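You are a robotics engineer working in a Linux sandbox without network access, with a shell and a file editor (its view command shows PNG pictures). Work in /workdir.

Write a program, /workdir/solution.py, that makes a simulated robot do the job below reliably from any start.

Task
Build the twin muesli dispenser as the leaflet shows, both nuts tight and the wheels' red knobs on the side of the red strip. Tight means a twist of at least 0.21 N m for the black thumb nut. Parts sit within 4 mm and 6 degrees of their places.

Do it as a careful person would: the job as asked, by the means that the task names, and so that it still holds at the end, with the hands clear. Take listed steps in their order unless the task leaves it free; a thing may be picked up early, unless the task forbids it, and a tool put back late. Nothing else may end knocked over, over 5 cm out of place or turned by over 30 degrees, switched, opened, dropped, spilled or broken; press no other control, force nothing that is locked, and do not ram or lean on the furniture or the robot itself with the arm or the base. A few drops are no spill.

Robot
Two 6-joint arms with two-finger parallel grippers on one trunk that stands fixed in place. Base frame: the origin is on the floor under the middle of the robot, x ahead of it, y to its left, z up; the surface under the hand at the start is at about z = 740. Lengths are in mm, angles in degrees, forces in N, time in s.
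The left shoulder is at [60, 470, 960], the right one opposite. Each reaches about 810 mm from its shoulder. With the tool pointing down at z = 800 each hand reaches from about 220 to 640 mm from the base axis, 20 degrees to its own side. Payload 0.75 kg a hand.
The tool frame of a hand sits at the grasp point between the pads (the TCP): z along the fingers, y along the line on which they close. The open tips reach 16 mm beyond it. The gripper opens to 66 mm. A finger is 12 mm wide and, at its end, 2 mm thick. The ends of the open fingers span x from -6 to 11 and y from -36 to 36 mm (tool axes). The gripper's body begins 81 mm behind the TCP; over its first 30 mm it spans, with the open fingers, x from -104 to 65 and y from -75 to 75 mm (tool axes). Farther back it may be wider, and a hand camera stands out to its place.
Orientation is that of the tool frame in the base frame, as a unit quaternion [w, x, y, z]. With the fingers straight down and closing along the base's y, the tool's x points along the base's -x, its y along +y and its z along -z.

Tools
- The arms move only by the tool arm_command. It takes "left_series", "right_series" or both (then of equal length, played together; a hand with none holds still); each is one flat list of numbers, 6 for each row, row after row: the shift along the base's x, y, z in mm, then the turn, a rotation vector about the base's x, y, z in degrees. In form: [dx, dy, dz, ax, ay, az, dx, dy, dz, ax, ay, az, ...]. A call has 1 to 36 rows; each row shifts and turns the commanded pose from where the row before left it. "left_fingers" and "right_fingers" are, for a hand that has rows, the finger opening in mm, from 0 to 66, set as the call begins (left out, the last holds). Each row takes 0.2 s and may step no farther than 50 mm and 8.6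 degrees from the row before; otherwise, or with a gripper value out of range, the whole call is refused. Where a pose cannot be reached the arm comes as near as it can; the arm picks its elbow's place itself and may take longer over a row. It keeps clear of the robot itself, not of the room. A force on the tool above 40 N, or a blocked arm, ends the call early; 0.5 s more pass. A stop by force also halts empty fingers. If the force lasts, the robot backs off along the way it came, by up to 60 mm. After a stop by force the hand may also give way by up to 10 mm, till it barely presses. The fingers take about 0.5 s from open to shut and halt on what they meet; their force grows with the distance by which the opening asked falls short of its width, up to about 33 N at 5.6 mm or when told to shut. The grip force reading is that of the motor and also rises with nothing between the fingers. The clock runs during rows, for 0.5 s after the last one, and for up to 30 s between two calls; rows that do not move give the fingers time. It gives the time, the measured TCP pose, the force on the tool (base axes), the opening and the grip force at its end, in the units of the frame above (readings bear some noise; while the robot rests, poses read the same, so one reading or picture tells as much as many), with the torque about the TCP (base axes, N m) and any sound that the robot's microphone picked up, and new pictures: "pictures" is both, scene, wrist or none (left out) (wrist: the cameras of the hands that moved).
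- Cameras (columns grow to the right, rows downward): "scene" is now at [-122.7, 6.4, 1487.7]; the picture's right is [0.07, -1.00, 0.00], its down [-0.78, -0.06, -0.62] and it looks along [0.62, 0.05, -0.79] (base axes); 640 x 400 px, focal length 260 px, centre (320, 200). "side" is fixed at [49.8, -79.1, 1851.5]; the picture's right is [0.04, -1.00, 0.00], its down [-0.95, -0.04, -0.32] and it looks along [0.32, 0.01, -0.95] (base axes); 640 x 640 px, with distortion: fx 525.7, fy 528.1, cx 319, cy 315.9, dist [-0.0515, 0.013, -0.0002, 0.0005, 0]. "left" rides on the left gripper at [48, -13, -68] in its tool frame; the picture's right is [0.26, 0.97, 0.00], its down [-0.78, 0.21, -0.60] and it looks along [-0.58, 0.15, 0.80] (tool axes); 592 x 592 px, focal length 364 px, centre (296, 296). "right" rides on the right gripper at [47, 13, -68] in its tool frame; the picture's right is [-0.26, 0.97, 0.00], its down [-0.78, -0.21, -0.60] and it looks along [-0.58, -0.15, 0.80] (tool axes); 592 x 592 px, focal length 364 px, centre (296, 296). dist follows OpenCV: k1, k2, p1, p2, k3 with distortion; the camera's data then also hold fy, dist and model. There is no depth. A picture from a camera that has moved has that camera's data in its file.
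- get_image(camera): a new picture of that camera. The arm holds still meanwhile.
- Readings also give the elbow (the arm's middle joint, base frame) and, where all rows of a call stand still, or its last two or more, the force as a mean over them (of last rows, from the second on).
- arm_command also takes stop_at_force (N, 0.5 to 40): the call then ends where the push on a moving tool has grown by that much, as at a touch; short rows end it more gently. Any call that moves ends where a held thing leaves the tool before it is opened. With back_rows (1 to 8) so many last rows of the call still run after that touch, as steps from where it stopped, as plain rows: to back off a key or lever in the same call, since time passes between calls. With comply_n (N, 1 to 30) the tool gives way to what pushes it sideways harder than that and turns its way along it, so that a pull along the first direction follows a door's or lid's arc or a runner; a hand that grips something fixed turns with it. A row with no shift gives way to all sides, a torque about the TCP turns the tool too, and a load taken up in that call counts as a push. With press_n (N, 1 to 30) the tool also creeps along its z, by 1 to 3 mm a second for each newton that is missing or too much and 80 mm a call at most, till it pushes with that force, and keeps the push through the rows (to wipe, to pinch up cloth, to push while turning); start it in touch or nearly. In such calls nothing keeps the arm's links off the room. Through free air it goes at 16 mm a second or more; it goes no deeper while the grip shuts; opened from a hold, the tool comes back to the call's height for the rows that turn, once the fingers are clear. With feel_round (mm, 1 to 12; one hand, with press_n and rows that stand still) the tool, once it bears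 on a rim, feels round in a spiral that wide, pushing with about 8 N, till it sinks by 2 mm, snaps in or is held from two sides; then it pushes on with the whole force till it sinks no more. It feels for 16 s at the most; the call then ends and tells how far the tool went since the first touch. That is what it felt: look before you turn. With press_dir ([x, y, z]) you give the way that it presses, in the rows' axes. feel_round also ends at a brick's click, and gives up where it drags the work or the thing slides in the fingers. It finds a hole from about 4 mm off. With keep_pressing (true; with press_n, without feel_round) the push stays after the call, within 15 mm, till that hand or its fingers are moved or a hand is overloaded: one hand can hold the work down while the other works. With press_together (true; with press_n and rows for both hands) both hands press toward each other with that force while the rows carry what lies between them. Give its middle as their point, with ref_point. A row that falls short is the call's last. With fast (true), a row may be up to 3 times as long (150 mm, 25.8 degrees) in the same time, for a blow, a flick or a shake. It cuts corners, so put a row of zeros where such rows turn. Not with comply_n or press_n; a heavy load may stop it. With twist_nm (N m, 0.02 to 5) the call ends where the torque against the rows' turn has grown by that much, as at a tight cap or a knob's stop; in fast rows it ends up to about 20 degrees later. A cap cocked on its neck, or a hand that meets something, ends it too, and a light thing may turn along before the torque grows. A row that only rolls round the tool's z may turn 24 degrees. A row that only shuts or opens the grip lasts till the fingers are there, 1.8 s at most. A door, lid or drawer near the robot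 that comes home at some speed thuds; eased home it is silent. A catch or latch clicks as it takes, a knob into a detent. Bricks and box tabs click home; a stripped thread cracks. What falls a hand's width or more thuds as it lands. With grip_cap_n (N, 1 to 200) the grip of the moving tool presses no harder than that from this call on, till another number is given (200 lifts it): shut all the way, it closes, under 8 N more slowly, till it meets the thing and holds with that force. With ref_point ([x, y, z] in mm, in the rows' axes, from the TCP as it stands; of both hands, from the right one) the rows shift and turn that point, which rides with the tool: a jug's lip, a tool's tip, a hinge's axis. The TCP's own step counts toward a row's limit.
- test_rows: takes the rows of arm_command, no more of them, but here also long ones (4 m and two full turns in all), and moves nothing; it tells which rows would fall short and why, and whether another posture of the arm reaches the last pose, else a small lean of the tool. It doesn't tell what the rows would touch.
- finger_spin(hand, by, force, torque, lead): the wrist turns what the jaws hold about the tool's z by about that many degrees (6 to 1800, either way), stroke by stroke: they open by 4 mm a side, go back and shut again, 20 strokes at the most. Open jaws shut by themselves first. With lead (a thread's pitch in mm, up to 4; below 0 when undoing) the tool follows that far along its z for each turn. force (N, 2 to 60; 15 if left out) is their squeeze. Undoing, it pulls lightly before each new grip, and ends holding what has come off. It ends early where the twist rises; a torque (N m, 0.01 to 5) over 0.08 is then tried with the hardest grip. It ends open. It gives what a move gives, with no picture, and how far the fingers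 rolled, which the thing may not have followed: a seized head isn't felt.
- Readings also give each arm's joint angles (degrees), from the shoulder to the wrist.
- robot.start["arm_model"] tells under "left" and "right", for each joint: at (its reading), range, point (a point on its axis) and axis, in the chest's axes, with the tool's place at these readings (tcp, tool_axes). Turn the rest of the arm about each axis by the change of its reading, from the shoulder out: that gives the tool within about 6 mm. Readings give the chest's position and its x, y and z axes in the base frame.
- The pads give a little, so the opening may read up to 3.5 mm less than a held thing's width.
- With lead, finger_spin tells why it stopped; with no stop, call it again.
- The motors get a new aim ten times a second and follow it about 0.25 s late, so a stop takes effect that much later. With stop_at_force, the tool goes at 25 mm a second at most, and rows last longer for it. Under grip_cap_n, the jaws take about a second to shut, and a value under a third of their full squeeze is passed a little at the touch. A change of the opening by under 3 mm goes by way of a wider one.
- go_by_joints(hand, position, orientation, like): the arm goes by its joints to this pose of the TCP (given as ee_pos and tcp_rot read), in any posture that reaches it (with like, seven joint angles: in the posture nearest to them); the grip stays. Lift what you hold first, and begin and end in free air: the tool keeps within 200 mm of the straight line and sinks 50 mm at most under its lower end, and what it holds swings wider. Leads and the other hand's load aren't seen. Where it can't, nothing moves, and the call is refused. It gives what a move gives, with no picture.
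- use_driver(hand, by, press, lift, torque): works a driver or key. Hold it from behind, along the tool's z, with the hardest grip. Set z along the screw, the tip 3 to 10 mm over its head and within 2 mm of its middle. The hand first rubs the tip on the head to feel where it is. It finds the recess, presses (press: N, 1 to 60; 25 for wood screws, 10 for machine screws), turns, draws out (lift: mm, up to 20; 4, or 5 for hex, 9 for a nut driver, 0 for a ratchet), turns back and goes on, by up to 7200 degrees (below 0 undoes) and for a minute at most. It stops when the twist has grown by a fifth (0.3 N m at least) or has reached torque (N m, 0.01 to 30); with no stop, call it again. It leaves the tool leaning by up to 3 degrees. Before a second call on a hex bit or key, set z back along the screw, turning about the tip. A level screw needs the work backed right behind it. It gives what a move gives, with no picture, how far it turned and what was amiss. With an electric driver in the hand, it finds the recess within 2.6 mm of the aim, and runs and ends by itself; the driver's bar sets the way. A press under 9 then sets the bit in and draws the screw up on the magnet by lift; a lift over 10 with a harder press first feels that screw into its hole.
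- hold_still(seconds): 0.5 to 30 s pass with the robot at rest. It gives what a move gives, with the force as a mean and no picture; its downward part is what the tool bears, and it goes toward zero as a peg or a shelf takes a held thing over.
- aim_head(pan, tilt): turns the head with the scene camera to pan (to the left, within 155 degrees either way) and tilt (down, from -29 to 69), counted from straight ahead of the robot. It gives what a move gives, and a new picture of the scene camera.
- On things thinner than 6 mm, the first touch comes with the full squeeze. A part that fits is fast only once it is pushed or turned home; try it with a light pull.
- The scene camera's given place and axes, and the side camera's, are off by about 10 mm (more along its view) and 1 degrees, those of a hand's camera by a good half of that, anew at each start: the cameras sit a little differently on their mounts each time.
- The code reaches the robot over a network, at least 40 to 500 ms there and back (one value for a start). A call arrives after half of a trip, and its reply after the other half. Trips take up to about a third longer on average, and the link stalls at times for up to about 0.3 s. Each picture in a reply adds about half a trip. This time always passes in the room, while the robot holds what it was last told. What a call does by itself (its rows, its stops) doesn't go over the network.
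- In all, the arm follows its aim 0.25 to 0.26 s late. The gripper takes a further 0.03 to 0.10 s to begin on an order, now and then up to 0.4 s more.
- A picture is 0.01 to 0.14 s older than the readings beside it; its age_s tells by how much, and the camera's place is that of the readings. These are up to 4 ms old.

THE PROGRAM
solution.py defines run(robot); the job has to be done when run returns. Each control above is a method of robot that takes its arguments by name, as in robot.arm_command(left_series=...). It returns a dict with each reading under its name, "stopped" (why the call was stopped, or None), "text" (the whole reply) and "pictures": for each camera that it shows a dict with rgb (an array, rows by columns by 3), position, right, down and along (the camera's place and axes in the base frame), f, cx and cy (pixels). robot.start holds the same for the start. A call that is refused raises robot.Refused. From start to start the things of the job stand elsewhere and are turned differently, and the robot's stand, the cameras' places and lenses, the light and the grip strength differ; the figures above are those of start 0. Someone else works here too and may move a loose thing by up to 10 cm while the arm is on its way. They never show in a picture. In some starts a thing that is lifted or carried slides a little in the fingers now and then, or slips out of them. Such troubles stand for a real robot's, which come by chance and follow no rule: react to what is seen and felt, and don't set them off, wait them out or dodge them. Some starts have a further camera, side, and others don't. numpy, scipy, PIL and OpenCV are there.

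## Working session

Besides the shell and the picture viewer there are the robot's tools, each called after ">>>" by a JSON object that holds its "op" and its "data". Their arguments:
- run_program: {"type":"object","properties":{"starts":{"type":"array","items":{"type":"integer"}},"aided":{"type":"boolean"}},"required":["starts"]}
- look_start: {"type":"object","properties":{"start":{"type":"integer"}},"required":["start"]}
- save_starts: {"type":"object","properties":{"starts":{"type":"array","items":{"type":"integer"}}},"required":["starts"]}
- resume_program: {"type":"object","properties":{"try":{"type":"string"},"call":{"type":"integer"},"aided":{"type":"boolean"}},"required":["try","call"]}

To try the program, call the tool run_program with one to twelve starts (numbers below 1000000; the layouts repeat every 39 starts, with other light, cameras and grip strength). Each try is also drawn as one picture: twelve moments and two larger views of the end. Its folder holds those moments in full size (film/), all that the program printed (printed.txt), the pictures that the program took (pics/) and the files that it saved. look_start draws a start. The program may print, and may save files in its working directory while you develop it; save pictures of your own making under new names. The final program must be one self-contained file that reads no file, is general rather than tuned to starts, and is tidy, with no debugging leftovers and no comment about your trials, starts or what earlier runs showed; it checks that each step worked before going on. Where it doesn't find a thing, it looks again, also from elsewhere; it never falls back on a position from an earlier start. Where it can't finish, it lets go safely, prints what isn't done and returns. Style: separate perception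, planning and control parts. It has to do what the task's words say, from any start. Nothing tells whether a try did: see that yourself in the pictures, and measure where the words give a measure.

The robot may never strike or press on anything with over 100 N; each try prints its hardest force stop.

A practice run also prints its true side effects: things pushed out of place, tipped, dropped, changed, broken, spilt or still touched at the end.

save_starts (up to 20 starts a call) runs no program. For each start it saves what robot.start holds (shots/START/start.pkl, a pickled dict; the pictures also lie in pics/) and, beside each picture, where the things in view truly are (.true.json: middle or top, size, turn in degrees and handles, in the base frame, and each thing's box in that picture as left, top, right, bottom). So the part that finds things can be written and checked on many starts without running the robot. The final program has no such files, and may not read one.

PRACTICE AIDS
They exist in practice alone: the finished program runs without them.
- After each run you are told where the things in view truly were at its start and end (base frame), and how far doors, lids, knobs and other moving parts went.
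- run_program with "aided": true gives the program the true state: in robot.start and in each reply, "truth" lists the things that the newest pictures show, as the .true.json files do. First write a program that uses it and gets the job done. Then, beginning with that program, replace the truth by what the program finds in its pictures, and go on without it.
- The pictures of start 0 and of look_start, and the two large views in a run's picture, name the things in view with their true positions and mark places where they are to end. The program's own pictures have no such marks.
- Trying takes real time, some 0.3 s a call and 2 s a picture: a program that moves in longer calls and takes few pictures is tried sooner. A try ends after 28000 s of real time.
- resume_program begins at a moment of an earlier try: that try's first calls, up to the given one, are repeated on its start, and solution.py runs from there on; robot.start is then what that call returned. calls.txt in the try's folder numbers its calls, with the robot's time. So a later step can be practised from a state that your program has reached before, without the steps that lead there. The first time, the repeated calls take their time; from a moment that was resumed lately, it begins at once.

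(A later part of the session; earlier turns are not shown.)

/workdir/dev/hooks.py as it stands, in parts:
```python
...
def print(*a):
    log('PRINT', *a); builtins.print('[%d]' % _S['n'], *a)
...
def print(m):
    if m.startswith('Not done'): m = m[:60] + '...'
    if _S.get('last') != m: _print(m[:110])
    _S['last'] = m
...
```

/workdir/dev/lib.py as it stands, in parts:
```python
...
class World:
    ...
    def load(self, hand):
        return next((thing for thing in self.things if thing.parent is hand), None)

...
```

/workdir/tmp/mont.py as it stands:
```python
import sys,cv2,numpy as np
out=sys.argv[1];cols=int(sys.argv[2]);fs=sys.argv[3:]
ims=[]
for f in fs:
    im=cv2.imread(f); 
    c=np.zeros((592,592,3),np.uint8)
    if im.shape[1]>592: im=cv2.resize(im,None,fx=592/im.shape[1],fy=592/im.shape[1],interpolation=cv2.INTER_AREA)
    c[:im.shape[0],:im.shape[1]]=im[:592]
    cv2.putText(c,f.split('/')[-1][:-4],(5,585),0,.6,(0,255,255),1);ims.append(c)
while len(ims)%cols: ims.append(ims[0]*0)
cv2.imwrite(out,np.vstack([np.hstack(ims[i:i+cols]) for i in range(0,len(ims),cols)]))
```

```bash
cd /workdir; cut -c1-230 runs/014_start11/log.txt | head -90
```

```text
[0 0s] STATE clear_hands
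[5 13s] GLIMPSE ['leaflet [767. 142. 872.] 0', 'base [550.  49. 800.] 0', 'yoke [312.  35. 745.] 0', 'cup [ 533. -169.  761.] 0', 'cup [575. 255. 761.] 0', 'pillar [ 330. -269.  780.] 0', 'pillar [448. 176. 780.] 0', 'nut [458. 27
[6 32s]  look l bas 0.80/765/1 yok 0.74/275/1 cup 0.77/169/0 hop 0.72/296/4 lid 0.78/120/1 cup 0.77/115/1 nut 0.82/80/0 nut 0.92/40/0  F[ 4. -3.  2.] op 66.1 unsure ['pillar', 'pillar', 'chamber', 'chamber', 'wheel', 'wheel', 'hop
[8 51s]  look r bas 0.84/780/4 cup 0.82/154/2 yok 0.67/160/5 lid 0.91/127/0 cup 0.77/85/1 pil 0.92/50/0  F[-2. -1. -2.] op 65.7 unsure ['pillar', 'chamber', 'chamber', 'wheel', 'wheel', 'hopper', 'lid'] 4.7s
[9 60s]  look r bas 0.80/651/3 lid 0.75/125/0 cup 0.78/121/0 cup 0.74/60/1 nut 0.91/50/1 yok 0.97/22/0 cha 0.95/248/0 whe 0.82/158/1 pil 0.91/71/0  F[-0. -1. -1.] op 65.7 unsure ['chamber', 'wheel', 'hopper', 'lid'] 5.5s
[11 72s]  look l bas 0.76/585/1 yok 0.92/141/1 cup 0.75/112/2 lid 0.76/94/1 pil 0.91/74/0 hop 0.93/54/0 hop 0.57/340/2 cha 0.86/289/10 whe 0.79/164/0  F[-0.  1. -1.] op 66.1 unsure ['lid'] 9.9s
[12 85s]  look l hop 0.78/463/4 cha 0.86/295/1 cup 0.75/141/2 lid 0.95/172/1  F[-1. -0. -0.] op 66.1  0.9s
[12 85s] PREPARE None 4s
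[12 85s] STATE install the cup at -50 mm along the base
[14 99s]  look r cup 0.72/191/5 lid 0.87/167/1 nut 0.84/72/1 bas 0.85/58/1 hop 0.89/61/0 cha 0.90/17/0  F[ 2.  1. -2.] op 65.7  0.7s
[14 99s] PICK cup right [ 537.1 -165.3  761.1] lean 0 tilt 30 drop 0.0 q [ 40.   34.7  90.4 -31.7  36.7  66.5]
[15 102s]  look r cup 0.69/189/6 lid 0.86/168/1 bas 0.74/41/1 hop 0.95/37/0 nut 0.78/32/0  togo[ 13.    0.  -24.7  -0.1   0.1  -0. ] F[-1. -1. -0.] op 65.7  0.5s
[16 105s]  look r cup 0.64/178/4 lid 0.84/141/1 bas 0.70/26/0 hop 1.03/22/0  togo[-1.5  0.3 -0.2 -0.1  0.1  0.3] F[ 1. -1. -0.] op 65.7  0.6s
[17 108s]  look r cup 0.61/178/3 lid 0.82/135/2 bas 0.72/24/0 hop 1.01/19/0  togo[-0.3  0.2  0.6 -0.   0.1  0. ] F[ 2.  1. -0.] op 65.7  0.3s
[19 113s]  look r *cup 0.60/136/2 bas 0.81/63/1 hop 0.98/68/0  inhand[-0.2 -0.3 -0.1  0.5 -0.5 -0. ] F[ 3.  1. -0.] op 52.3  1.1s
[20 120s]  look r *cup 0.52/136/0 bas 0.89/190/4 lid 0.72/41/1  off[-0.7  1.9 22.  -0.1  0.   0.3] inhand[-0.2 -0.3 -0.1  0.6 -0.4 -0.1] F[ 4.  4. -2.] op 52.3  1.0s
[21 124s]  look r *cup 0.55/136/1 bas 0.89/120/3 lid 0.67/25/1  off[-0.3 -3.4  5.1 -0.7  0.4 -0.1] inhand[-0.3 -0.3 -0.1  0.6 -0.2 -0.1] F[ 4.  6. -3.] op 52.3  0.7s
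[22 127s]  look r WIDE(0.54) *cup 0.57/132/1 bas 0.89/167/17 lid 0.68/35/2  off[-0.7 -1.1 15.4  0.4 -0.3 -0.2] inhand[ 0.5  0.2 -2.3  0.5 -0.5 -0. ] F[-7. -5. -1.] op 52.3  0.7s
[23 129s]  look r *cup 0.54/132/0 bas 0.87/172/17 lid 0.65/35/2  off[ 2.1  1.4 15.6  0.4 -0.6  0. ] inhand[ 0.5  0.2 -2.3  0.5 -0.5 -0. ] F[ 5.  5. -1.] op 52.3  0.9s
[24 132s]  look r *cup 0.52/132/0 bas 0.91/131/1 lid 0.69/25/1  off[-1.1 -0.9  7.1 -0.2  0.3 -0. ] inhand[ 0.5  0.2 -2.4  0.5 -0.5 -0.1] F[ 8.  9. -1.] op 52.3  0.8s
[25 136s]  look r *cup 0.58/126/1 bas 0.86/117/2 lid 0.70/18/0  off[ 0.7  0.5  1.7  0.1 -0.3  0.1] inhand[ 0.5  0.2 -2.5  0.5 -0.4 -0.1] F[6. 7. 4.] op 52.3  1.0s
[25 136s]   PRESS cup to -1.9  -> h 1.7 [1.7]
[26 138s]  look r WIDE(0.56) *cup 0.60/120/0 bas 0.88/116/2 lid 0.69/18/1  off[ 0.   0.5  2.1 -0.3  0.1  0.3] inhand[ 0.8  0.2 -2.9  0.6  0.3 -0.2] F[-5. -4.  1.] op 52.2  1.2s
[26 138s]   PRESS cup to -2.5  -> h 2.1 [2.1]
[27 142s]  look r WIDE(0.56) *cup 0.60/131/2 bas 0.89/119/4 lid 0.77/20/1  off[-0.4  0.6  2.5 -0.2  0.4 -5.5] inhand[ 1.2  0.3 -3.5  3.4  1.1  4.6] F[6. 6. 5.] op 52.2  1.0s
[27 142s]   PRESS cup to -3.2  -> h 2.5 [2.5]
[28 145s]  look r bas 0.87/128/1  off[ 1.6  1.4  4.5  0.2 -0.2  0. ] inhand[ 1.2  0.3 -3.5  3.4  1.1  4.6] F[-7. -5.  0.] op 51.9  0.9s
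[28 145s]   PRESS cup to -3.9  -> h 4.5 [4.5]
[29 148s]  look r bas 0.88/143/3  off[-0.   0.2  9.7 -0.   0.1  0.1] inhand[ 1.2  0.3 -3.5  3.4  1.1  4.6] F[-2. -2. -2.] op 51.9  1.0s
[30 152s]  look r bas 0.86/124/6  off[ 0.7  1.2  4.5  0.1 -0.2  0.1] inhand[ 1.2  0.3 -3.5  3.4  1.1  4.6] F[-9. -8.  0.] op 51.9  0.9s
[30 152s]   PRESS cup to -2.5  -> h 4.5 [4.5]
[31 155s]  look r   off[ 0.1 -0.5  7.7 -0.2  0.2  0.2] inhand[ 1.2  0.3 -3.5  3.4  1.1  4.6] F[10.  9. -3.] op 51.9  1.4s
[33 166s]  look r bas 0.87/126/7  off[ 2.   1.8  3.4  0.2 -0.4  0.1] inhand[ 1.2  0.3 -3.5  3.4  1.1  4.6] F[4. 4. 5.] op 51.8  0.9s
[33 166s]   PRESS cup to -2.5 circles -> h 3.4 [3.4]
[34 169s]  look r bas 0.88/144/3 lid 0.84/23/0  off[-0.5 -0.9 11.  -0.2  0.1 -0.1] inhand[ 1.2  0.3 -3.5  3.4  1.1  4.6] F[-5. -4. -1.] op 51.8  1.0s
[36 181s]  look r bas 0.85/126/0  off[ 1.4  1.5  4.   0.2 -0.2  0.1] inhand[ 1.2  0.3 -3.5  3.4  1.1  4.6] F[-7. -8.  1.] op 51.8  0.9s
[36 181s]   PRESS cup to -2.5 circles -> h 4.0 [4.]
[37 184s]  look r bas 0.90/128/0  off[-0.5  0.5  7.4 -0.1  0.2  0.3] inhand[ 1.2  0.3 -3.5  3.4  1.1  4.6] F[10. 10. -3.] op 51.8  1.1s
[39 195s]  look r bas 0.85/128/0  off[ 2.4  1.6  3.9  0.2 -0.2  0. ] inhand[ 1.2  0.3 -3.5  3.4  1.1  4.6] F[-7. -8.  0.] op 51.8  1.0s
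[39 195s]   PRESS cup to -2.5 circles -> h 3.9 [3.9]
[40 198s]  look r WIDE(0.40) *cup 0.60/133/1 bas 0.85/107/25  off[-3.7 -2.3  5.  -3.5  5.6  0.2] inhand[ 1.5  0.3 -3.9  3.9  7.2  4.1] F[12. 12. -3.] op 51.8  1.3s
[41 203s]  look r *cup 0.55/132/0 bas 0.89/172/2  off[ 0.2  1.6  9.2 -0.1 -0.  -0.1] inhand[ 1.5  0.3 -3.9  4.   7.3  4.1] F[ 0.  0. -1.] op 51.8  1.1s
[42 206s]  look r *cup 0.56/132/0 bas 0.88/171/3  off[-0.   1.4  9.5 -0.1  0.1 -0. ] inhand[ 1.5  0.3 -3.9  4.   7.3  4.1] F[ 6.  6. -1.] op 51.8  0.9s
[43 208s]  look r *cup 0.51/132/1 bas 0.85/175/12  off[ 1.   1.4  9.6  0.2 -0.2 -0.1] inhand[ 1.5  0.3 -3.9  4.   7.3  4.1] F[ 5.  5. -2.] op 51.8  1.0s
[44 217s]  look r bas 0.87/169/1  off[-0.3  4.9  6.5  0.6 -0.5 -0. ] inhand[ 1.5  0.3 -3.9  4.   7.3  4.1] F[1. 2. 4.] op 51.7  1.1s
[44 217s]   PRESS cup to -2.5 circles -> h 6.5 [6.5]
[45 220s]  look r WIDE(0.27) *cup 0.56/135/1 bas 0.88/168/4 lid 0.95/22/0  off[-2.3 -2.7 11.2 -3.1  4.9 -0.1] inhand[ 1.9  0.3 -4.2  4.4 12.9  3.8] F[-4. -4. -1.] op 51.7  1.2s
[46 225s]  look r WIDE(0.56) *cup 0.58/137/1 bas 0.83/212/1  off[ 2.8  0.7 10.7 -0.1 -0.5  0.1] inhand[ 1.1 -0.1 -3.2  4.4 12.7  3.3] F[ 2.  2. -2.] op 51.7  1.2s
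[47 228s]  look r *cup 0.58/138/0 bas 0.85/209/1  off[ 1.5  0.   9.8 -0.1 -0.  -0.2] inhand[ 1.1 -0.2 -3.2  4.4 12.7  3.3] F[ 0.  0. -2.] op 51.7  0.9s
[48 231s]  look r *cup 0.58/138/0 bas 0.84/209/1  off[ 0.4 -0.2 10.3  0.  -0.  -0.1] inhand[ 1.1 -0.2 -3.2  4.4 12.7  3.3] F[ 0. -1. -2.] op 51.7  0.7s
[49 239s]  look r WIDE(0.53) *cup 0.62/120/0 bas 0.84/183/1  off[-1.   1.7  2.4 -0.   0.6 -0.4] inhand[ 1.9  0.2 -4.2  4.1 13.6  3.5] F[-3.  1.  4.] op 51.7  1.2s
[49 239s]   PRESS cup to -2.5 circles -> h 2.4 [2.4]
[50 242s]  look r WIDE(0.54) *cup 0.58/138/1 bas 0.84/214/1  off[ 1.4  0.9 11.1 -0.3 -0.2 -0.9] inhand[ 1.1 -0.1 -3.2  5.  13.5  4. ] F[-4. -3. -0.] op 51.7  0.6s
[51 244s]  look r *cup 0.59/138/0 bas 0.83/215/1  off[ 2.7  1.  11.3  0.2 -0.2 -0.6] inhand[ 1.1 -0.1 -3.2  5.1 13.5  4.1] F[3. 4. 2.] op 51.7  0.7s
[52 247s]  look r *cup 0.60/139/0 bas 0.84/215/1  off[ 2.2  0.6 11.4  0.  -0.3  0. ] inhand[ 1.1 -0.1 -3.3  4.9 13.5  4. ] F[-2. -3. -0.] op 51.7  0.7s
[53 250s]  look r *cup 0.59/139/0 bas 0.84/214/8  off[ 2.5  0.  12.2  0.2 -0.2 -0.4] inhand[ 1.1 -0.1 -3.3  4.9 13.5  4. ] F[-4. -3. -0.] op 51.7  0.9s
[54 258s]  look r *cup 0.59/139/0 bas 0.83/217/1  off[ 2.7  2.5 11.3  1.4 -0.1 -1.4] inhand[ 1.2 -0.1 -3.3  4.9 13.5  3.9] F[-11.  -9.   8.] op 51.7  1.0s
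[54 258s]   PRESS cup to -2.5 circles -> h 11.3 [11.3]
[55 261s]  look r *cup 0.59/139/0 bas 0.84/218/1  off[ 0.5  0.9 12.9  0.3 -0.  -0.2] inhand[ 1.2 -0.2 -3.3  4.9 13.5  3.9] F[-0.  1. -0.] op 51.7  1.1s
[56 269s]  look r *cup 0.59/139/0 bas 0.81/214/2  off[ 3.5  2.4 10.7  1.3 -0.1 -1.9] inhand[ 1.2 -0.2 -3.3  4.9 13.5  3.9] F[-9. -4.  9.] op 51.7  1.2s
[56 269s]   PRESS cup to -2.5 circles -> h 10.7 [10.7]
[56 269s] PRINT Setback: the cup does not go in.
[56 269s] STATE clear_hands
[57 277s]  look r *cup 0.62/139/1 hop 0.89/212/3 bas 0.86/46/2 cha 0.92/37/1  off[-0.1 -0.2 19.7 -0.2  0.3 -0.1] inhand[ 1.1 -0.1 -3.3  4.9 13.6  3.9] F[ 1.  1. -0.] op 51.7  0.7s
[58 280s]  look r *cup 0.63/139/1 hop 1.02/274/1 lid 0.86/27/0 cha 0.88/34/2 bas 0.79/20/1  off[-1.3 -1.1  2.3  0.   0.3 -0.1] inhand[ 1.1 -0.1 -3.3  4.8 13.8  3.9] F[-0.  0. -1.] op 51.7  0.4s
[59 282s]  look r *cup 0.61/140/0 hop 1.01/273/4 lid 0.89/24/0 cha 0.88/27/1 bas 0.80/21/0  off[ 2.5  2.2  1.3  0.4 -0.3  0. ] inhand[ 1.1 -0.1 -3.3  4.8 13.9  3.9] F[ 0. -1. -1.] op 51.7  0.5s
[59 282s]   PRESS cup to -1.5  -> h 1.3 
[60 285s]  look r *cup 0.61/140/0 hop 1.01/262/3 lid 0.88/23/0 cha 0.87/28/0 bas 0.76/21/0  off[ 2.6  2.4  1.2  0.1 -0.3  0.2] inhand[ 1.1 -0.1 -3.3  4.8 13.9  4. ] F[-1. -4.  2.] op 51.7  0.4s
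[60 285s]   PRESS cup to -3.0  -> h 1.2 
[61 288s]  look r *cup 0.60/140/1 hop 1.01/248/1 lid 0.86/21/0 cha 0.88/26/0 bas 0.78/21/0  off[ 3.3  3.   1.1  0.  -0.6  0.5] inhand[ 1.1 -0.1 -3.4  4.8 14.   4. ] F[ 0. -1.  4.] op 51.7  0.3s
[61 288s]   PRESS cup to -4.5  -> h 1.1 
[63 293s]  look r hop 1.03/321/2 cup 0.69/191/6 cha 0.82/135/1 bas 0.84/85/1 lid 0.89/116/1  togo[ 33.5 -13.9 -38.1   0.8  14.2  23.3] F[-2. -4.  0.] op 65.6  0.8s
[63 293s] PLACED cup table [ 3.2  2.7  0.5 -0.3 -0.3 -0.8]
[65 305s]  look l bas 0.80/768/2 hop 0.87/305/1 yok 0.85/183/2 cup 0.78/177/1 lid 0.79/121/0 pil 0.88/61/0 nut 0.94/43/0  F[ 4. -4.  1.] op 66.1  1.4s
[67 316s]  look r bas 0.83/786/7 yok 0.58/157/1 hop 0.90/187/7 lid 0.90/115/0 cup 0.76/89/0 cup 0.74/60/3 pil 0.96/31/0  F[5. 5. 3.] op 65.6  1.6s
[67 316s] PREPARE None 4s
[67 316s] STATE install the cup at -50 mm along the base
[68 329s]  look r hop 0.96/343/1 cup 0.69/190/3 cha 0.89/132/1 lid 0.89/148/0 bas 0.81/82/2  F[-0. -0. -1.] op 65.6  0.8s
[68 329s] PICK cup right [ 453.2 -122.7  761.1] lean 0 tilt 35 drop 0.0 q [ 56.6  38.4  86.2 -40.9  57.3 106.1]
[69 333s]  look r hop 0.97/348/3 cup 0.68/191/1 lid 0.88/141/1 cha 0.88/72/0 bas 0.86/40/0  togo[ 14.8  -7.5 -23.5  -0.3   0.2   0. ] F[-1. -1. -1.] op 65.6  0.5s
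[70 336s]  look r hop 0.97/364/1 cup 0.61/179/3 lid 0.88/139/0 cha 0.82/29/1 bas 0.75/20/1  togo[-0.2 -0.7 -0.2 -0.1  0.  -0. ] F[ 1.  1. -2.] op 65.6  0.7s
[72 342s]  look r *cup 0.61/138/1 hop 1.02/325/1 lid 0.89/36/0 cha 0.96/43/1 bas 0.92/33/1  inhand[ 0.1 -0.1  0.1  0.2 -0.2 -0.1] F[ 1.  2. -1.] op 52.3  0.9s
[73 349s]  look r *cup 0.53/137/0 bas 0.85/176/1 lid 0.77/91/1  off[ 2.5  0.9 26.2  0.  -0.1 -0.2] inhand[ 0.2 -0.   0.1  0.2 -0.2 -0.1] F[-3. -4. -1.] op 52.3  1.3s
[74 353s]  look r *cup 0.48/138/1 bas 0.84/188/2 lid 0.78/54/0  off[ 0.8  0.5 13.   0.2 -0.3  0.2] inhand[ 0.2 -0.   0.   0.2 -0.2 -0.1] F[ 4.  4. -1.] op 52.3  1.0s
[75 357s]  look r *cup 0.46/125/0 bas 0.86/148/2 lid 0.82/27/0  off[ 1.1  1.6  1.3  0.3 -0.  -0.2] inhand[ 0.2 -0.   0.1  0.2 -0.1 -0.1] F[-2. -3. -2.] op 52.3  1.1s
[75 357s]   PRESS cup to -1.9  -> h 1.3 [1.3]
[76 360s]  look r WIDE(0.45) *cup 0.60/113/1 bas 0.85/141/1 lid 0.86/28/0  off[-0.2  1.3  1.7  0.3 -0.5  0.1] inhand[ 1.1  0.3 -2.1  0.2 -0.3 -0.1] F[7. 8. 0.] op 52.3  1.5s
[76 360s]   PRESS cup to -2.5  -> h 1.7 [1.7]
[77 363s]  look r *cup 0.57/132/1 bas 0.84/143/2 lid 0.83/30/1  off[ 0.1  1.1  2.4 -0.3  0.   0. ] inhand[ 1.1  0.3 -2.1  0.2 -0.1 -0.1] F[-11. -13.   2.] op 52.3  1.3s
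[77 363s]   PRESS cup to -3.2  -> h 2.4 [2.4]
```

View /workdir/runs/014_start11/film.png

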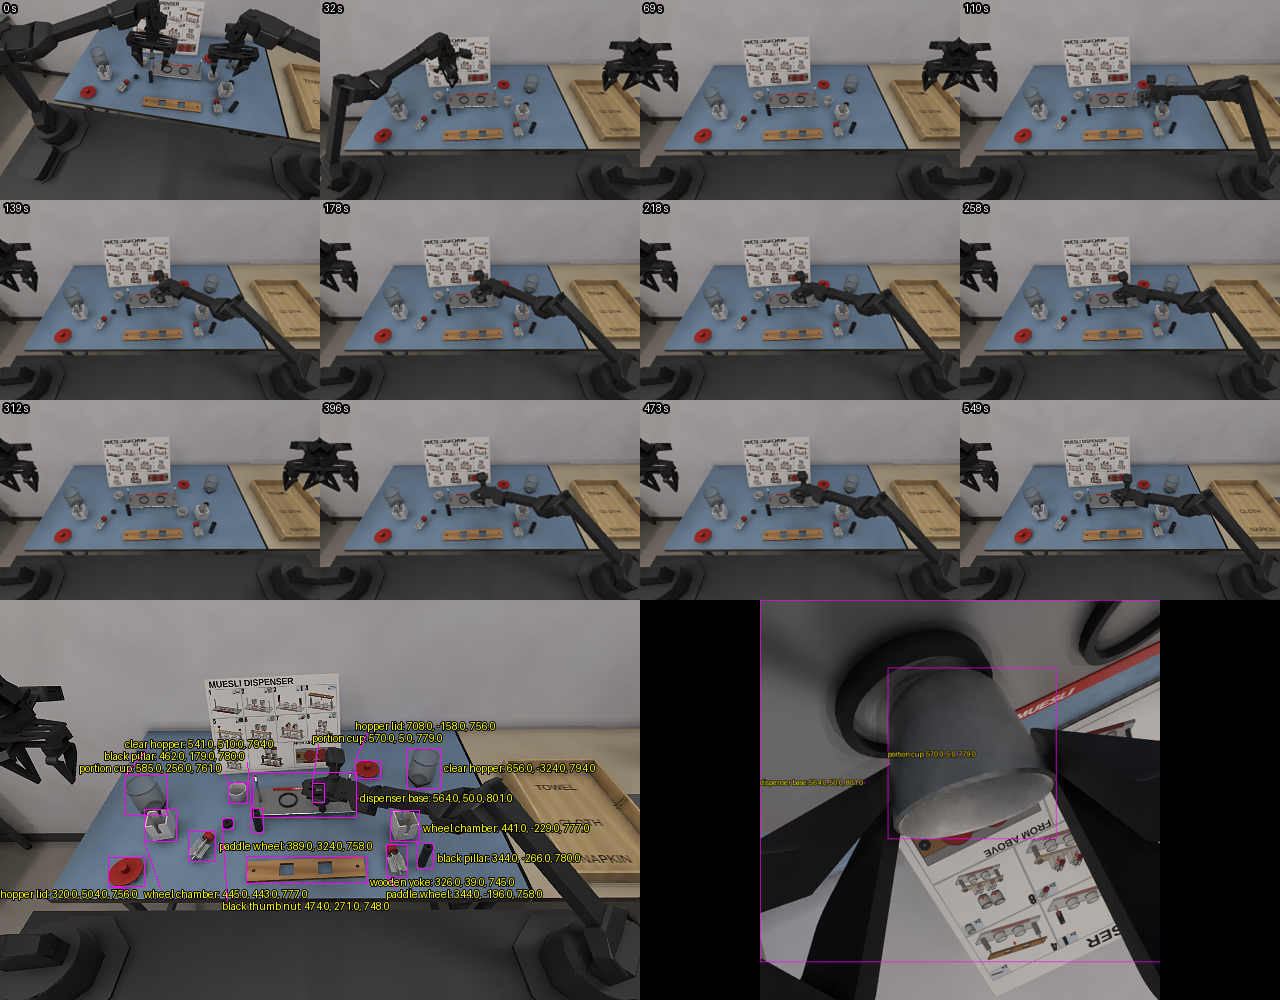

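```bash
cd /workdir; python - <<'E'
import pickle
T=pickle.load(open('runs/014_start11/truth.pkl','rb'))
for n in sorted(T):
    if 19<=n<=33 or 73<=n<=80:
        print(n,[(t['name'],t['centre'],t.get('tilt')) for t in T[n] if t['name'] in('portion cup','dispenser base')])
E
python tmp/mont.py tmp/m.png 3 runs/014_start11/o0{20,25,27,74,75,77}.jpg; cut -c1-200 runs/014_start11/log.txt | grep -E "PRESS|PRINT" | tail -20
```

```text
19 [('dispenser base', [563.0, 50.0, 801.0], 0), ('portion cup', [585.0, 256.0, 761.0], 0), ('portion cup', [542.0, -165.0, 793.0], 0)]
20 [('dispenser base', [563.0, 50.0, 801.0], 0), ('portion cup', [585.0, 256.0, 761.0], 0), ('portion cup', [563.0, 2.0, 797.0], 1)]
21 [('dispenser base', [563.0, 50.0, 801.0], 0), ('portion cup', [585.0, 256.0, 761.0], 0), ('portion cup', [564.0, -3.0, 780.0], 1)]
22 [('dispenser base', [563.0, 50.0, 801.0], 0), ('portion cup', [585.0, 256.0, 761.0], 0), ('portion cup', [565.0, -1.0, 790.0], 1)]
23 [('dispenser base', [563.0, 50.0, 801.0], 0), ('portion cup', [585.0, 256.0, 761.0], 0), ('portion cup', [568.0, 1.0, 789.0], 0)]
24 [('dispenser base', [563.0, 50.0, 801.0], 0), ('portion cup', [585.0, 256.0, 761.0], 0), ('portion cup', [565.0, -1.0, 780.0], 1)]
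25 [('dispenser base', [563.0, 50.0, 801.0], 0), ('portion cup', [585.0, 256.0, 761.0], 0), ('portion cup', [566.0, 0.0, 775.0], 1)]
26 [('dispenser base', [563.0, 50.0, 801.0], 0), ('portion cup', [585.0, 256.0, 761.0], 0), ('portion cup', [566.0, 1.0, 776.0], 1)]
27 [('dispenser base', [563.0, 50.0, 801.0], 0), ('portion cup', [585.0, 256.0, 761.0], 0), ('portion cup', [566.0, 1.0, 776.0], 2)]
28 [('dispenser base', [563.0, 50.0, 801.0], 0), ('portion cup', [585.0, 256.0, 761.0], 0), ('portion cup', [567.0, 1.0, 778.0], 5)]
29 [('dispenser base', [563.0, 50.0, 801.0], 0), ('portion cup', [585.0, 256.0, 761.0], 0), ('portion cup', [566.0, 0.0, 783.0], 5)]
30 [('dispenser base', [563.0, 50.0, 801.0], 0), ('portion cup', [585.0, 256.0, 761.0], 0), ('portion cup', [566.0, 1.0, 778.0], 4)]
31 [('dispenser base', [563.0, 50.0, 801.0], 0), ('portion cup', [585.0, 256.0, 761.0], 0), ('portion cup', [566.0, 0.0, 781.0], 5)]
33 [('dispenser base', [563.0, 50.0, 801.0], 0), ('portion cup', [585.0, 256.0, 761.0], 0), ('portion cup', [567.0, 2.0, 777.0], 6)]
73 [('dispenser base', [564.0, 50.0, 801.0], 0), ('portion cup', [585.0, 256.0, 761.0], 0), ('portion cup', [566.0, 0.0, 801.0], 1)]
74 [('dispenser base', [564.0, 50.0, 801.0], 0), ('portion cup', [585.0, 256.0, 761.0], 0), ('portion cup', [565.0, 0.0, 788.0], 1)]
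75 [('dispenser base', [564.0, 50.0, 801.0], 0), ('portion cup', [585.0, 256.0, 761.0], 0), ('portion cup', [565.0, 1.0, 776.0], 1)]
76 [('dispenser base', [564.0, 50.0, 801.0], 0), ('portion cup', [585.0, 256.0, 761.0], 0), ('portion cup', [566.0, 1.0, 775.0], 1)]
77 [('dispenser base', [564.0, 50.0, 801.0], 0), ('portion cup', [585.0, 256.0, 761.0], 0), ('portion cup', [566.0, 1.0, 776.0], 1)]
78 [('dispenser base', [564.0, 50.0, 801.0], 0), ('portion cup', [585.0, 256.0, 761.0], 0), ('portion cup', [568.0, 2.0, 779.0], 4)]
79 [('dispenser base', [564.0, 50.0, 801.0], 0), ('portion cup', [585.0, 256.0, 761.0], 0), ('portion cup', [570.0, 6.0, 790.0], 10)]
80 [('dispenser base', [564.0, 50.0, 801.0], 0), ('portion cup', [585.0, 256.0, 761.0], 0), ('portion cup', [575.0, 3.0, 784.0], 8)]
[54 258s]   PRESS cup to -2.5 circles -> h 11.3 [11.3]
[56 269s]   PRESS cup to -2.5 circles -> h 10.7 [10.7]
[56 269s] PRINT Setback: the cup does not go in.
[59 282s]   PRESS cup to -1.5  -> h 1.3 
[60 285s]   PRESS cup to -3.0  -> h 1.2 
[61 288s]   PRESS cup to -4.5  -> h 1.1 
[75 357s]   PRESS cup to -1.9  -> h 1.3 [1.3]
[76 360s]   PRESS cup to -2.5  -> h 1.7 [1.7]
[77 363s]   PRESS cup to -3.2  -> h 2.4 [2.4]
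[78 367s]   PRESS cup to -3.9  -> h 12.5 [12.5]
[81 382s]   PRESS cup to 5.5  -> h 14.8 [14.8]
[86 404s]   PRESS cup to 5.5 circles -> h 21.4 [21.4]
[92 429s]   PRESS cup to 5.5 circles -> h 24.8 [24.8]
[98 453s]   PRESS cup to 5.5 circles -> h 25.6 [25.6]
[104 474s]   PRESS cup to 5.5 circles -> h 23.7 [23.7]
[110 498s]   PRESS cup to 5.5 circles -> h 25.2 [25.2]
[116 522s]   PRESS cup to 5.5 circles -> h 26.4 [26.4]
[122 549s]   PRESS cup to 5.5 circles -> h 16.4 [16.4]
[122 549s] PRINT Setback: there is no place to put the cup down.
[122 549s] PRINT Not done: the cup at -50 mm along the base, the cup at +50 m...
```

View /workdir/tmp/m.png

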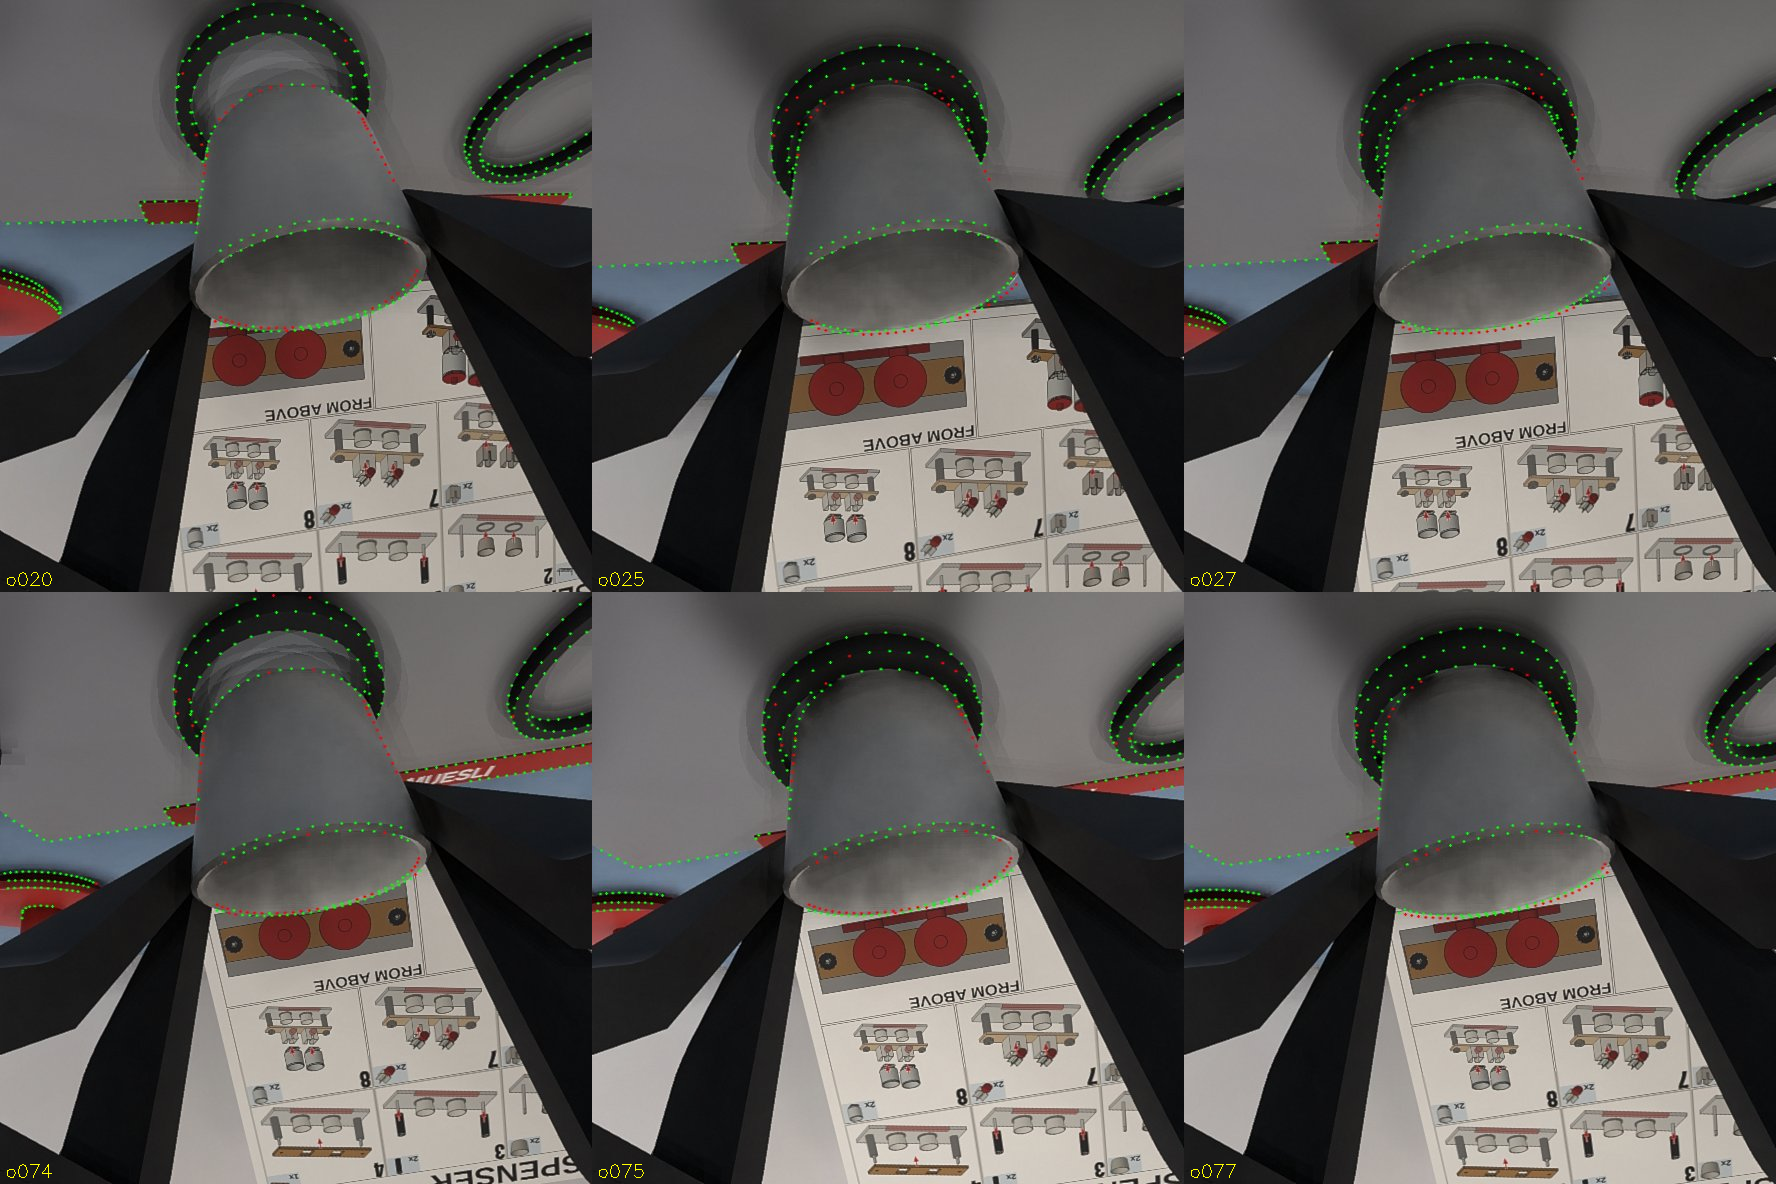

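```bash
cd /workdir; grep -nE "TIGHTEN|PRINT|STATE|PREPARE|GLIMPSE|TRUE" runs/014_start25/log.txt | cut -c1-260; awk '/TIGHTEN/{n++} n>=2' runs/014_start25/log.txt | grep -E "SCREW|PRINT" | cut -c1-120 | awk '{printf "%s %s %s>%s t%s op%s %s; ", $1,$4,"",$7,$9,$11,$12} END{print ""}' | fold -w 220 | head -60
```

```text
1:[0 0s] STATE clear_hands
2:[5 13s] GLIMPSE ['leaflet [744. 174. 872.] 0', 'base [474. 118. 800.] 0', 'yoke [311. 141. 745.] 0', 'cup [ 321. -141.  761.] 0', 'cup [486. 346. 761.] 0', 'pillar [573. 111. 780.] 0', 'pillar [607.  65. 780.] 0', 'nut [598. 248. 748.] 0', 'nut [ 546. -161. 
9:[13 84s] PREPARE ('wheel', array([ 657.8, -148. ,  758.7]), array([ 405. , -108.7,  758.7])) 11s
21:[24 133s] PREPARE None 3s
22:[24 133s] STATE install the cup at -50 mm along the base
36:[37 180s] STATE install the cup at +50 mm along the base
54:[52 231s] STATE install the pillar at -135 mm along the base
70:[65 272s] STATE install the pillar at +135 mm along the base
85:[77 312s] STATE install the yoke at +0 mm along the base
103:[92 362s] STATE install the nut at -135 mm along the base
122:[108 408s] STATE fasten the nut at -135 mm along the base
124:[109 416s] TIGHTEN left tilt 0 angle 288 q [ -24.5   27.4   81.6   -7.4   70.9 -150.3]
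214:[189 670s] STATE install the nut at +135 mm along the base
230:[203 713s] STATE fasten the nut at +135 mm along the base
232:[204 719s] TIGHTEN right tilt 16 angle 120 q [ 41.8  55.6  32.1  14.1  87.4 -68.1]
455:[385 1260s] PRINT Setback: the nut does not get tight.
456:[385 1260s] STATE clear_hands
459:[389 1280s] PREPARE None 2s
460:[389 1280s] STATE fasten the nut at +135 mm along the base
462:[390 1286s] TIGHTEN right tilt 16 angle 120 q [ 42.2  54.8  35.   13.9  85.1 -68.1]
542:[447 1413s] STATE install the chamber at -50 mm along the base
569:[469 1494s] STATE install the chamber at +50 mm along the base
571:[471 1505s] PRINT Setback: the chamber is not where it was.
572:[471 1505s] STATE clear_hands
573:[473 1520s] GLIMPSE ['chamber [639. -14. 777.] 0']
574:[473 1520s]   TRUE [('wheel chamber', [480.0, 162.0, 869.0], -94.0, 0), ('wheel chamber', [639.0, -26.0, 777.0], 84.0, 0)]
577:[476 1537s] PREPARE None 2s
578:[476 1537s] STATE install the chamber at +50 mm along the base
579:[476 1537s] PRINT Setback: there is no way to take the chamber to its place.
580:[476 1537s] STATE clear_hands
583:[480 1559s] PREPARE None 2s
584:[480 1559s] STATE install the chamber at +50 mm along the base
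585:[480 1559s] STATE clear_hands
588:[484 1581s] PREPARE None 2s
589:[484 1581s] STATE install the chamber at +50 mm along the base
590:[484 1581s] STATE clear_hands
591:[485 1589s] PRINT Not done: the chamber at +50 mm along the base, the wheel at...
[208 120 >131.8 t-0.00 op28.8 [-105.0]; [212 120 >132.0 t-0.05 op27.1 [142.0]; [216 120 >131.4 t0.08 op28.3 [21.0]; [220 120 >131.9 t0.04 op28.9 [-99.0]; [226 120 >131.7 t0.05 op27.1 [143.0]; [231 120 >131.6 t0.05 op28.6
 [22.0]; [235 120 >132.0 t0.02 op28.9 [-100.0]; [239 120 >132.1 t0.03 op27.1 [141.0]; [244 120 >132.2 t-0.01 op27.8 [19.0]; [248 120 >132.1 t0.00 op28.7 [-100.0]; [253 120 >132.2 t0.06 op26.9 [142.0]; [258 120 >132.4 t0.
02 op27.9 [19.0]; [263 120 >132.0 t-0.01 op28.9 [-101.0]; [270 120 >132.0 t0.01 op26.9 [143.0]; [275 120 >132.4 t-0.04 op28.6 [21.0]; [279 120 >132.5 t0.01 op28.7 [-98.0]; [283 120 >131.9 t0.09 op26.8 [144.0]; [288 120 >
132.6 t0.00 op28.2 [21.0]; [294 10 >9.1 t0.07 op28.7 ; [295 10 >9.7 t0.01 op28.7 ; [296 10 >9.3 t0.10 op28.7 ; [297 10 >10.5 t0.03 op28.7 [-16.0]; [298 10 >10.3 t0.19 op28.6 ; [299 4 >3.8 t0.09 op28.2 [-22.0]; [300 10 >1
0.7 t0.12 op27.1 ; [301 10 >10.5 t0.21 op26.9 [-29.0]; [302 4 >2.9 t0.22 op26.9 [-30.0]; [303 4 >2.8 t0.22 op26.9 [-31.0]; [304 4 >3.1 t0.25 op26.8 [-32.0]; [305 4 >2.5 t0.21 op26.8 [-32.0]; [306 4 >2.5 t0.25 op27.1 [-33
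.0]; [307 4 >2.6 t0.23 op27.1 [-33.0]; [308 4 >2.1 t0.22 op27.2 [-34.0]; [309 4 >2.4 t0.22 op27.2 [-35.0]; [310 4 >2.3 t0.26 op27.1 [-35.0]; [311 4 >3.5 t0.06 op26.7 [-35.0]; [312 10 >10.3 t-0.02 op23.6 ; [317 10 >7.9 t0
.26 op29.0 ; [318 4 >2.8 t0.19 op28.8 [-36.0]; [319 4 >3.5 t0.01 op28.7 [-36.0]; [320 10 >9.9 t0.04 op27.2 ; [321 10 >8.8 t0.32 op27.1 ; [322 4 >2.5 t0.27 op27.1 [-36.0]; [323 4 >2.3 t0.25 op27.2 [-37.0]; [324 4 >2.9 t0.
25 op27.4 [-37.0]; [325 4 >2.8 t0.25 op27.5 [-38.0]; [326 4 >3.3 t0.12 op27.4 [-38.0]; [327 10 >12.1 t-0.02 op25.2 [-38.0]; [328 10 >10.6 t0.11 op23.6 ; [333 10 >7.5 t0.28 op29.0 [-39.0]; [334 4 >2.2 t0.20 op29.0 [-39.0]
; [335 4 >2.8 t0.17 op29.0 [-39.0]; [336 4 >3.0 t0.11 op29.1 [-39.0]; [337 10 >10.7 t0.08 op27.7 [-39.0]; [338 10 >9.8 t0.27 op27.0 ; [339 4 >2.9 t0.19 op27.0 [-39.0]; [340 4 >3.0 t0.19 op27.0 [-40.0]; [341 4 >3.0 t0.24 
op27.0 [-40.0]; [342 4 >5.1 t-0.14 op25.3 [-40.0]; [343 10 >11.6 t0.10 op22.2 ; [350 10 >7.1 t0.38 op28.9 ; [351 4 >2.3 t0.24 op29.1 [-40.0]; [352 4 >2.3 t0.19 op28.9 [-41.0]; [353 4 >2.7 t0.17 op28.9 [-41.0]; [354 4 >3.
9 t-0.07 op28.8 [-41.0]; [355 10 >10.6 t0.04 op27.4 ; [356 10 >10.5 t0.15 op27.2 ; [357 10 >12.3 t-0.11 op25.9 [-41.0]; [358 10 >12.5 t-0.03 op22.6 ; [362 10 >7.5 t0.31 op28.9 ; [363 4 >2.1 t0.27 op29.0 [-41.0]; [364 4 >
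2.1 t0.25 op29.0 [-42.0]; [365 4 >4.0 t-0.03 op28.5 [-42.0]; [366 10 >9.7 t0.11 op27.3 ; [367 10 >9.4 t0.18 op26.6 [-42.0]; [368 4 >3.2 t0.15 op26.6 [-42.0]; [369 10 >12.5 t-0.12 op22.9 [-42.0]; [373 10 >7.2 t0.33 op28.8
 ; [374 4 >2.0 t0.26 op28.8 [-42.0]; [375 4 >2.4 t0.26 op29.0 [-42.0]; [376 4 >2.8 t0.16 op28.9 [-43.0]; [377 4 >3.9 t0.05 op28.7 [-43.0]; [378 10 >10.4 t0.07 op27.3 ; [379 10 >10.3 t0.21 op27.1 ; [380 4 >3.2 t0.14 op27.
0 [-43.0]; [381 10 >12.4 t-0.13 op24.2 [-43.0]; [382 10 >12.0 t0.02 op21.0 ; [385 Setback: >does tget op ; [396 10 >7.1 t0.40 op28.8 ; [397 4 >1.9 t0.27 op28.9 [-43.0]; [398 4 >2.2 t0.22 op28.9 [-43.0]; [399 4 >2.7 t0.22
 op29.0 [-43.0]; [400 4 >2.9 t0.17 op29.0 [-43.0]; [401 4 >3.1 t0.16 op29.2 [-43.0]; [402 4 >4.6 t-0.14 op28.5 [-43.0]; [403 10 >11.4 t0.06 op26.9 ; [404 10 >10.2 t0.20 op27.1 ; [405 4 >2.8 t0.23 op27.1 [-44.0]; [406 4 >
3.2 t0.21 op27.1 [-44.0]; [407 4 >4.9 t-0.06 op25.7 [-44.0]; [408 10 >11.7 t0.03 op23.9 ; [412 10 >7.0 t0.37 op28.5 ; [413 4 >1.8 t0.29 op28.9 [-44.0]; [414 4 >2.2 t0.26 op29.3 [-45.0]; [415 4 >3.3 t0.09 op29.0 [-45.0]; 
[416 10 >10.2 t0.05 op27.7 ; [417 10 >9.9 t0.19 op26.7 ; [418 4 >3.1 t0.14 op26.7 [-45.0]; [419 10 >12.8 t-0.20 op24.8 [-45.0]; [420 10 >12.2 t-0.11 op21.3 ; [425 10 >6.9 t0.36 op28.7 ; [426 4 >1.7 t0.33 op29.0 [-45.0]; 
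[427 4 >2.2 t0.25 op29.1 [-46.0]; [428 4 >2.1 t0.27 op29.0 [-46.0]; [429 4 >2.6 t0.20 op29.1 [-46.0]; [430 4 >2.8 t0.22 op29.2 [-46.0]; [431 4 >3.4 t0.13 op29.4 [-46.0]; [432 10 >11.4 t0.05 op27.7 [-46.0]; [433 10 >10.7 
t0.15 op27.1 ; [434 4 >3.2 t0.16 op27.1 [-46.0]; [435 4 >3.5 t0.15 op27.2 [-46.0]; [436 4 >4.2 t0.04 op26.6 [-46.0]; [437 10 >12.8 t-0.02 op23.4 ; [443 10 >7.1 t0.38 op28.5 ; [444 4 >1.8 t0.34 op28.7 [-47.0]; [445 4 >1.8
 t0.29 op28.8 [-47.0]; [471 Setback: >is twhere opwas. ; [476 Setback: >no tto opthe chamber; [485 Not >chamber t+50 opalong the; 
```

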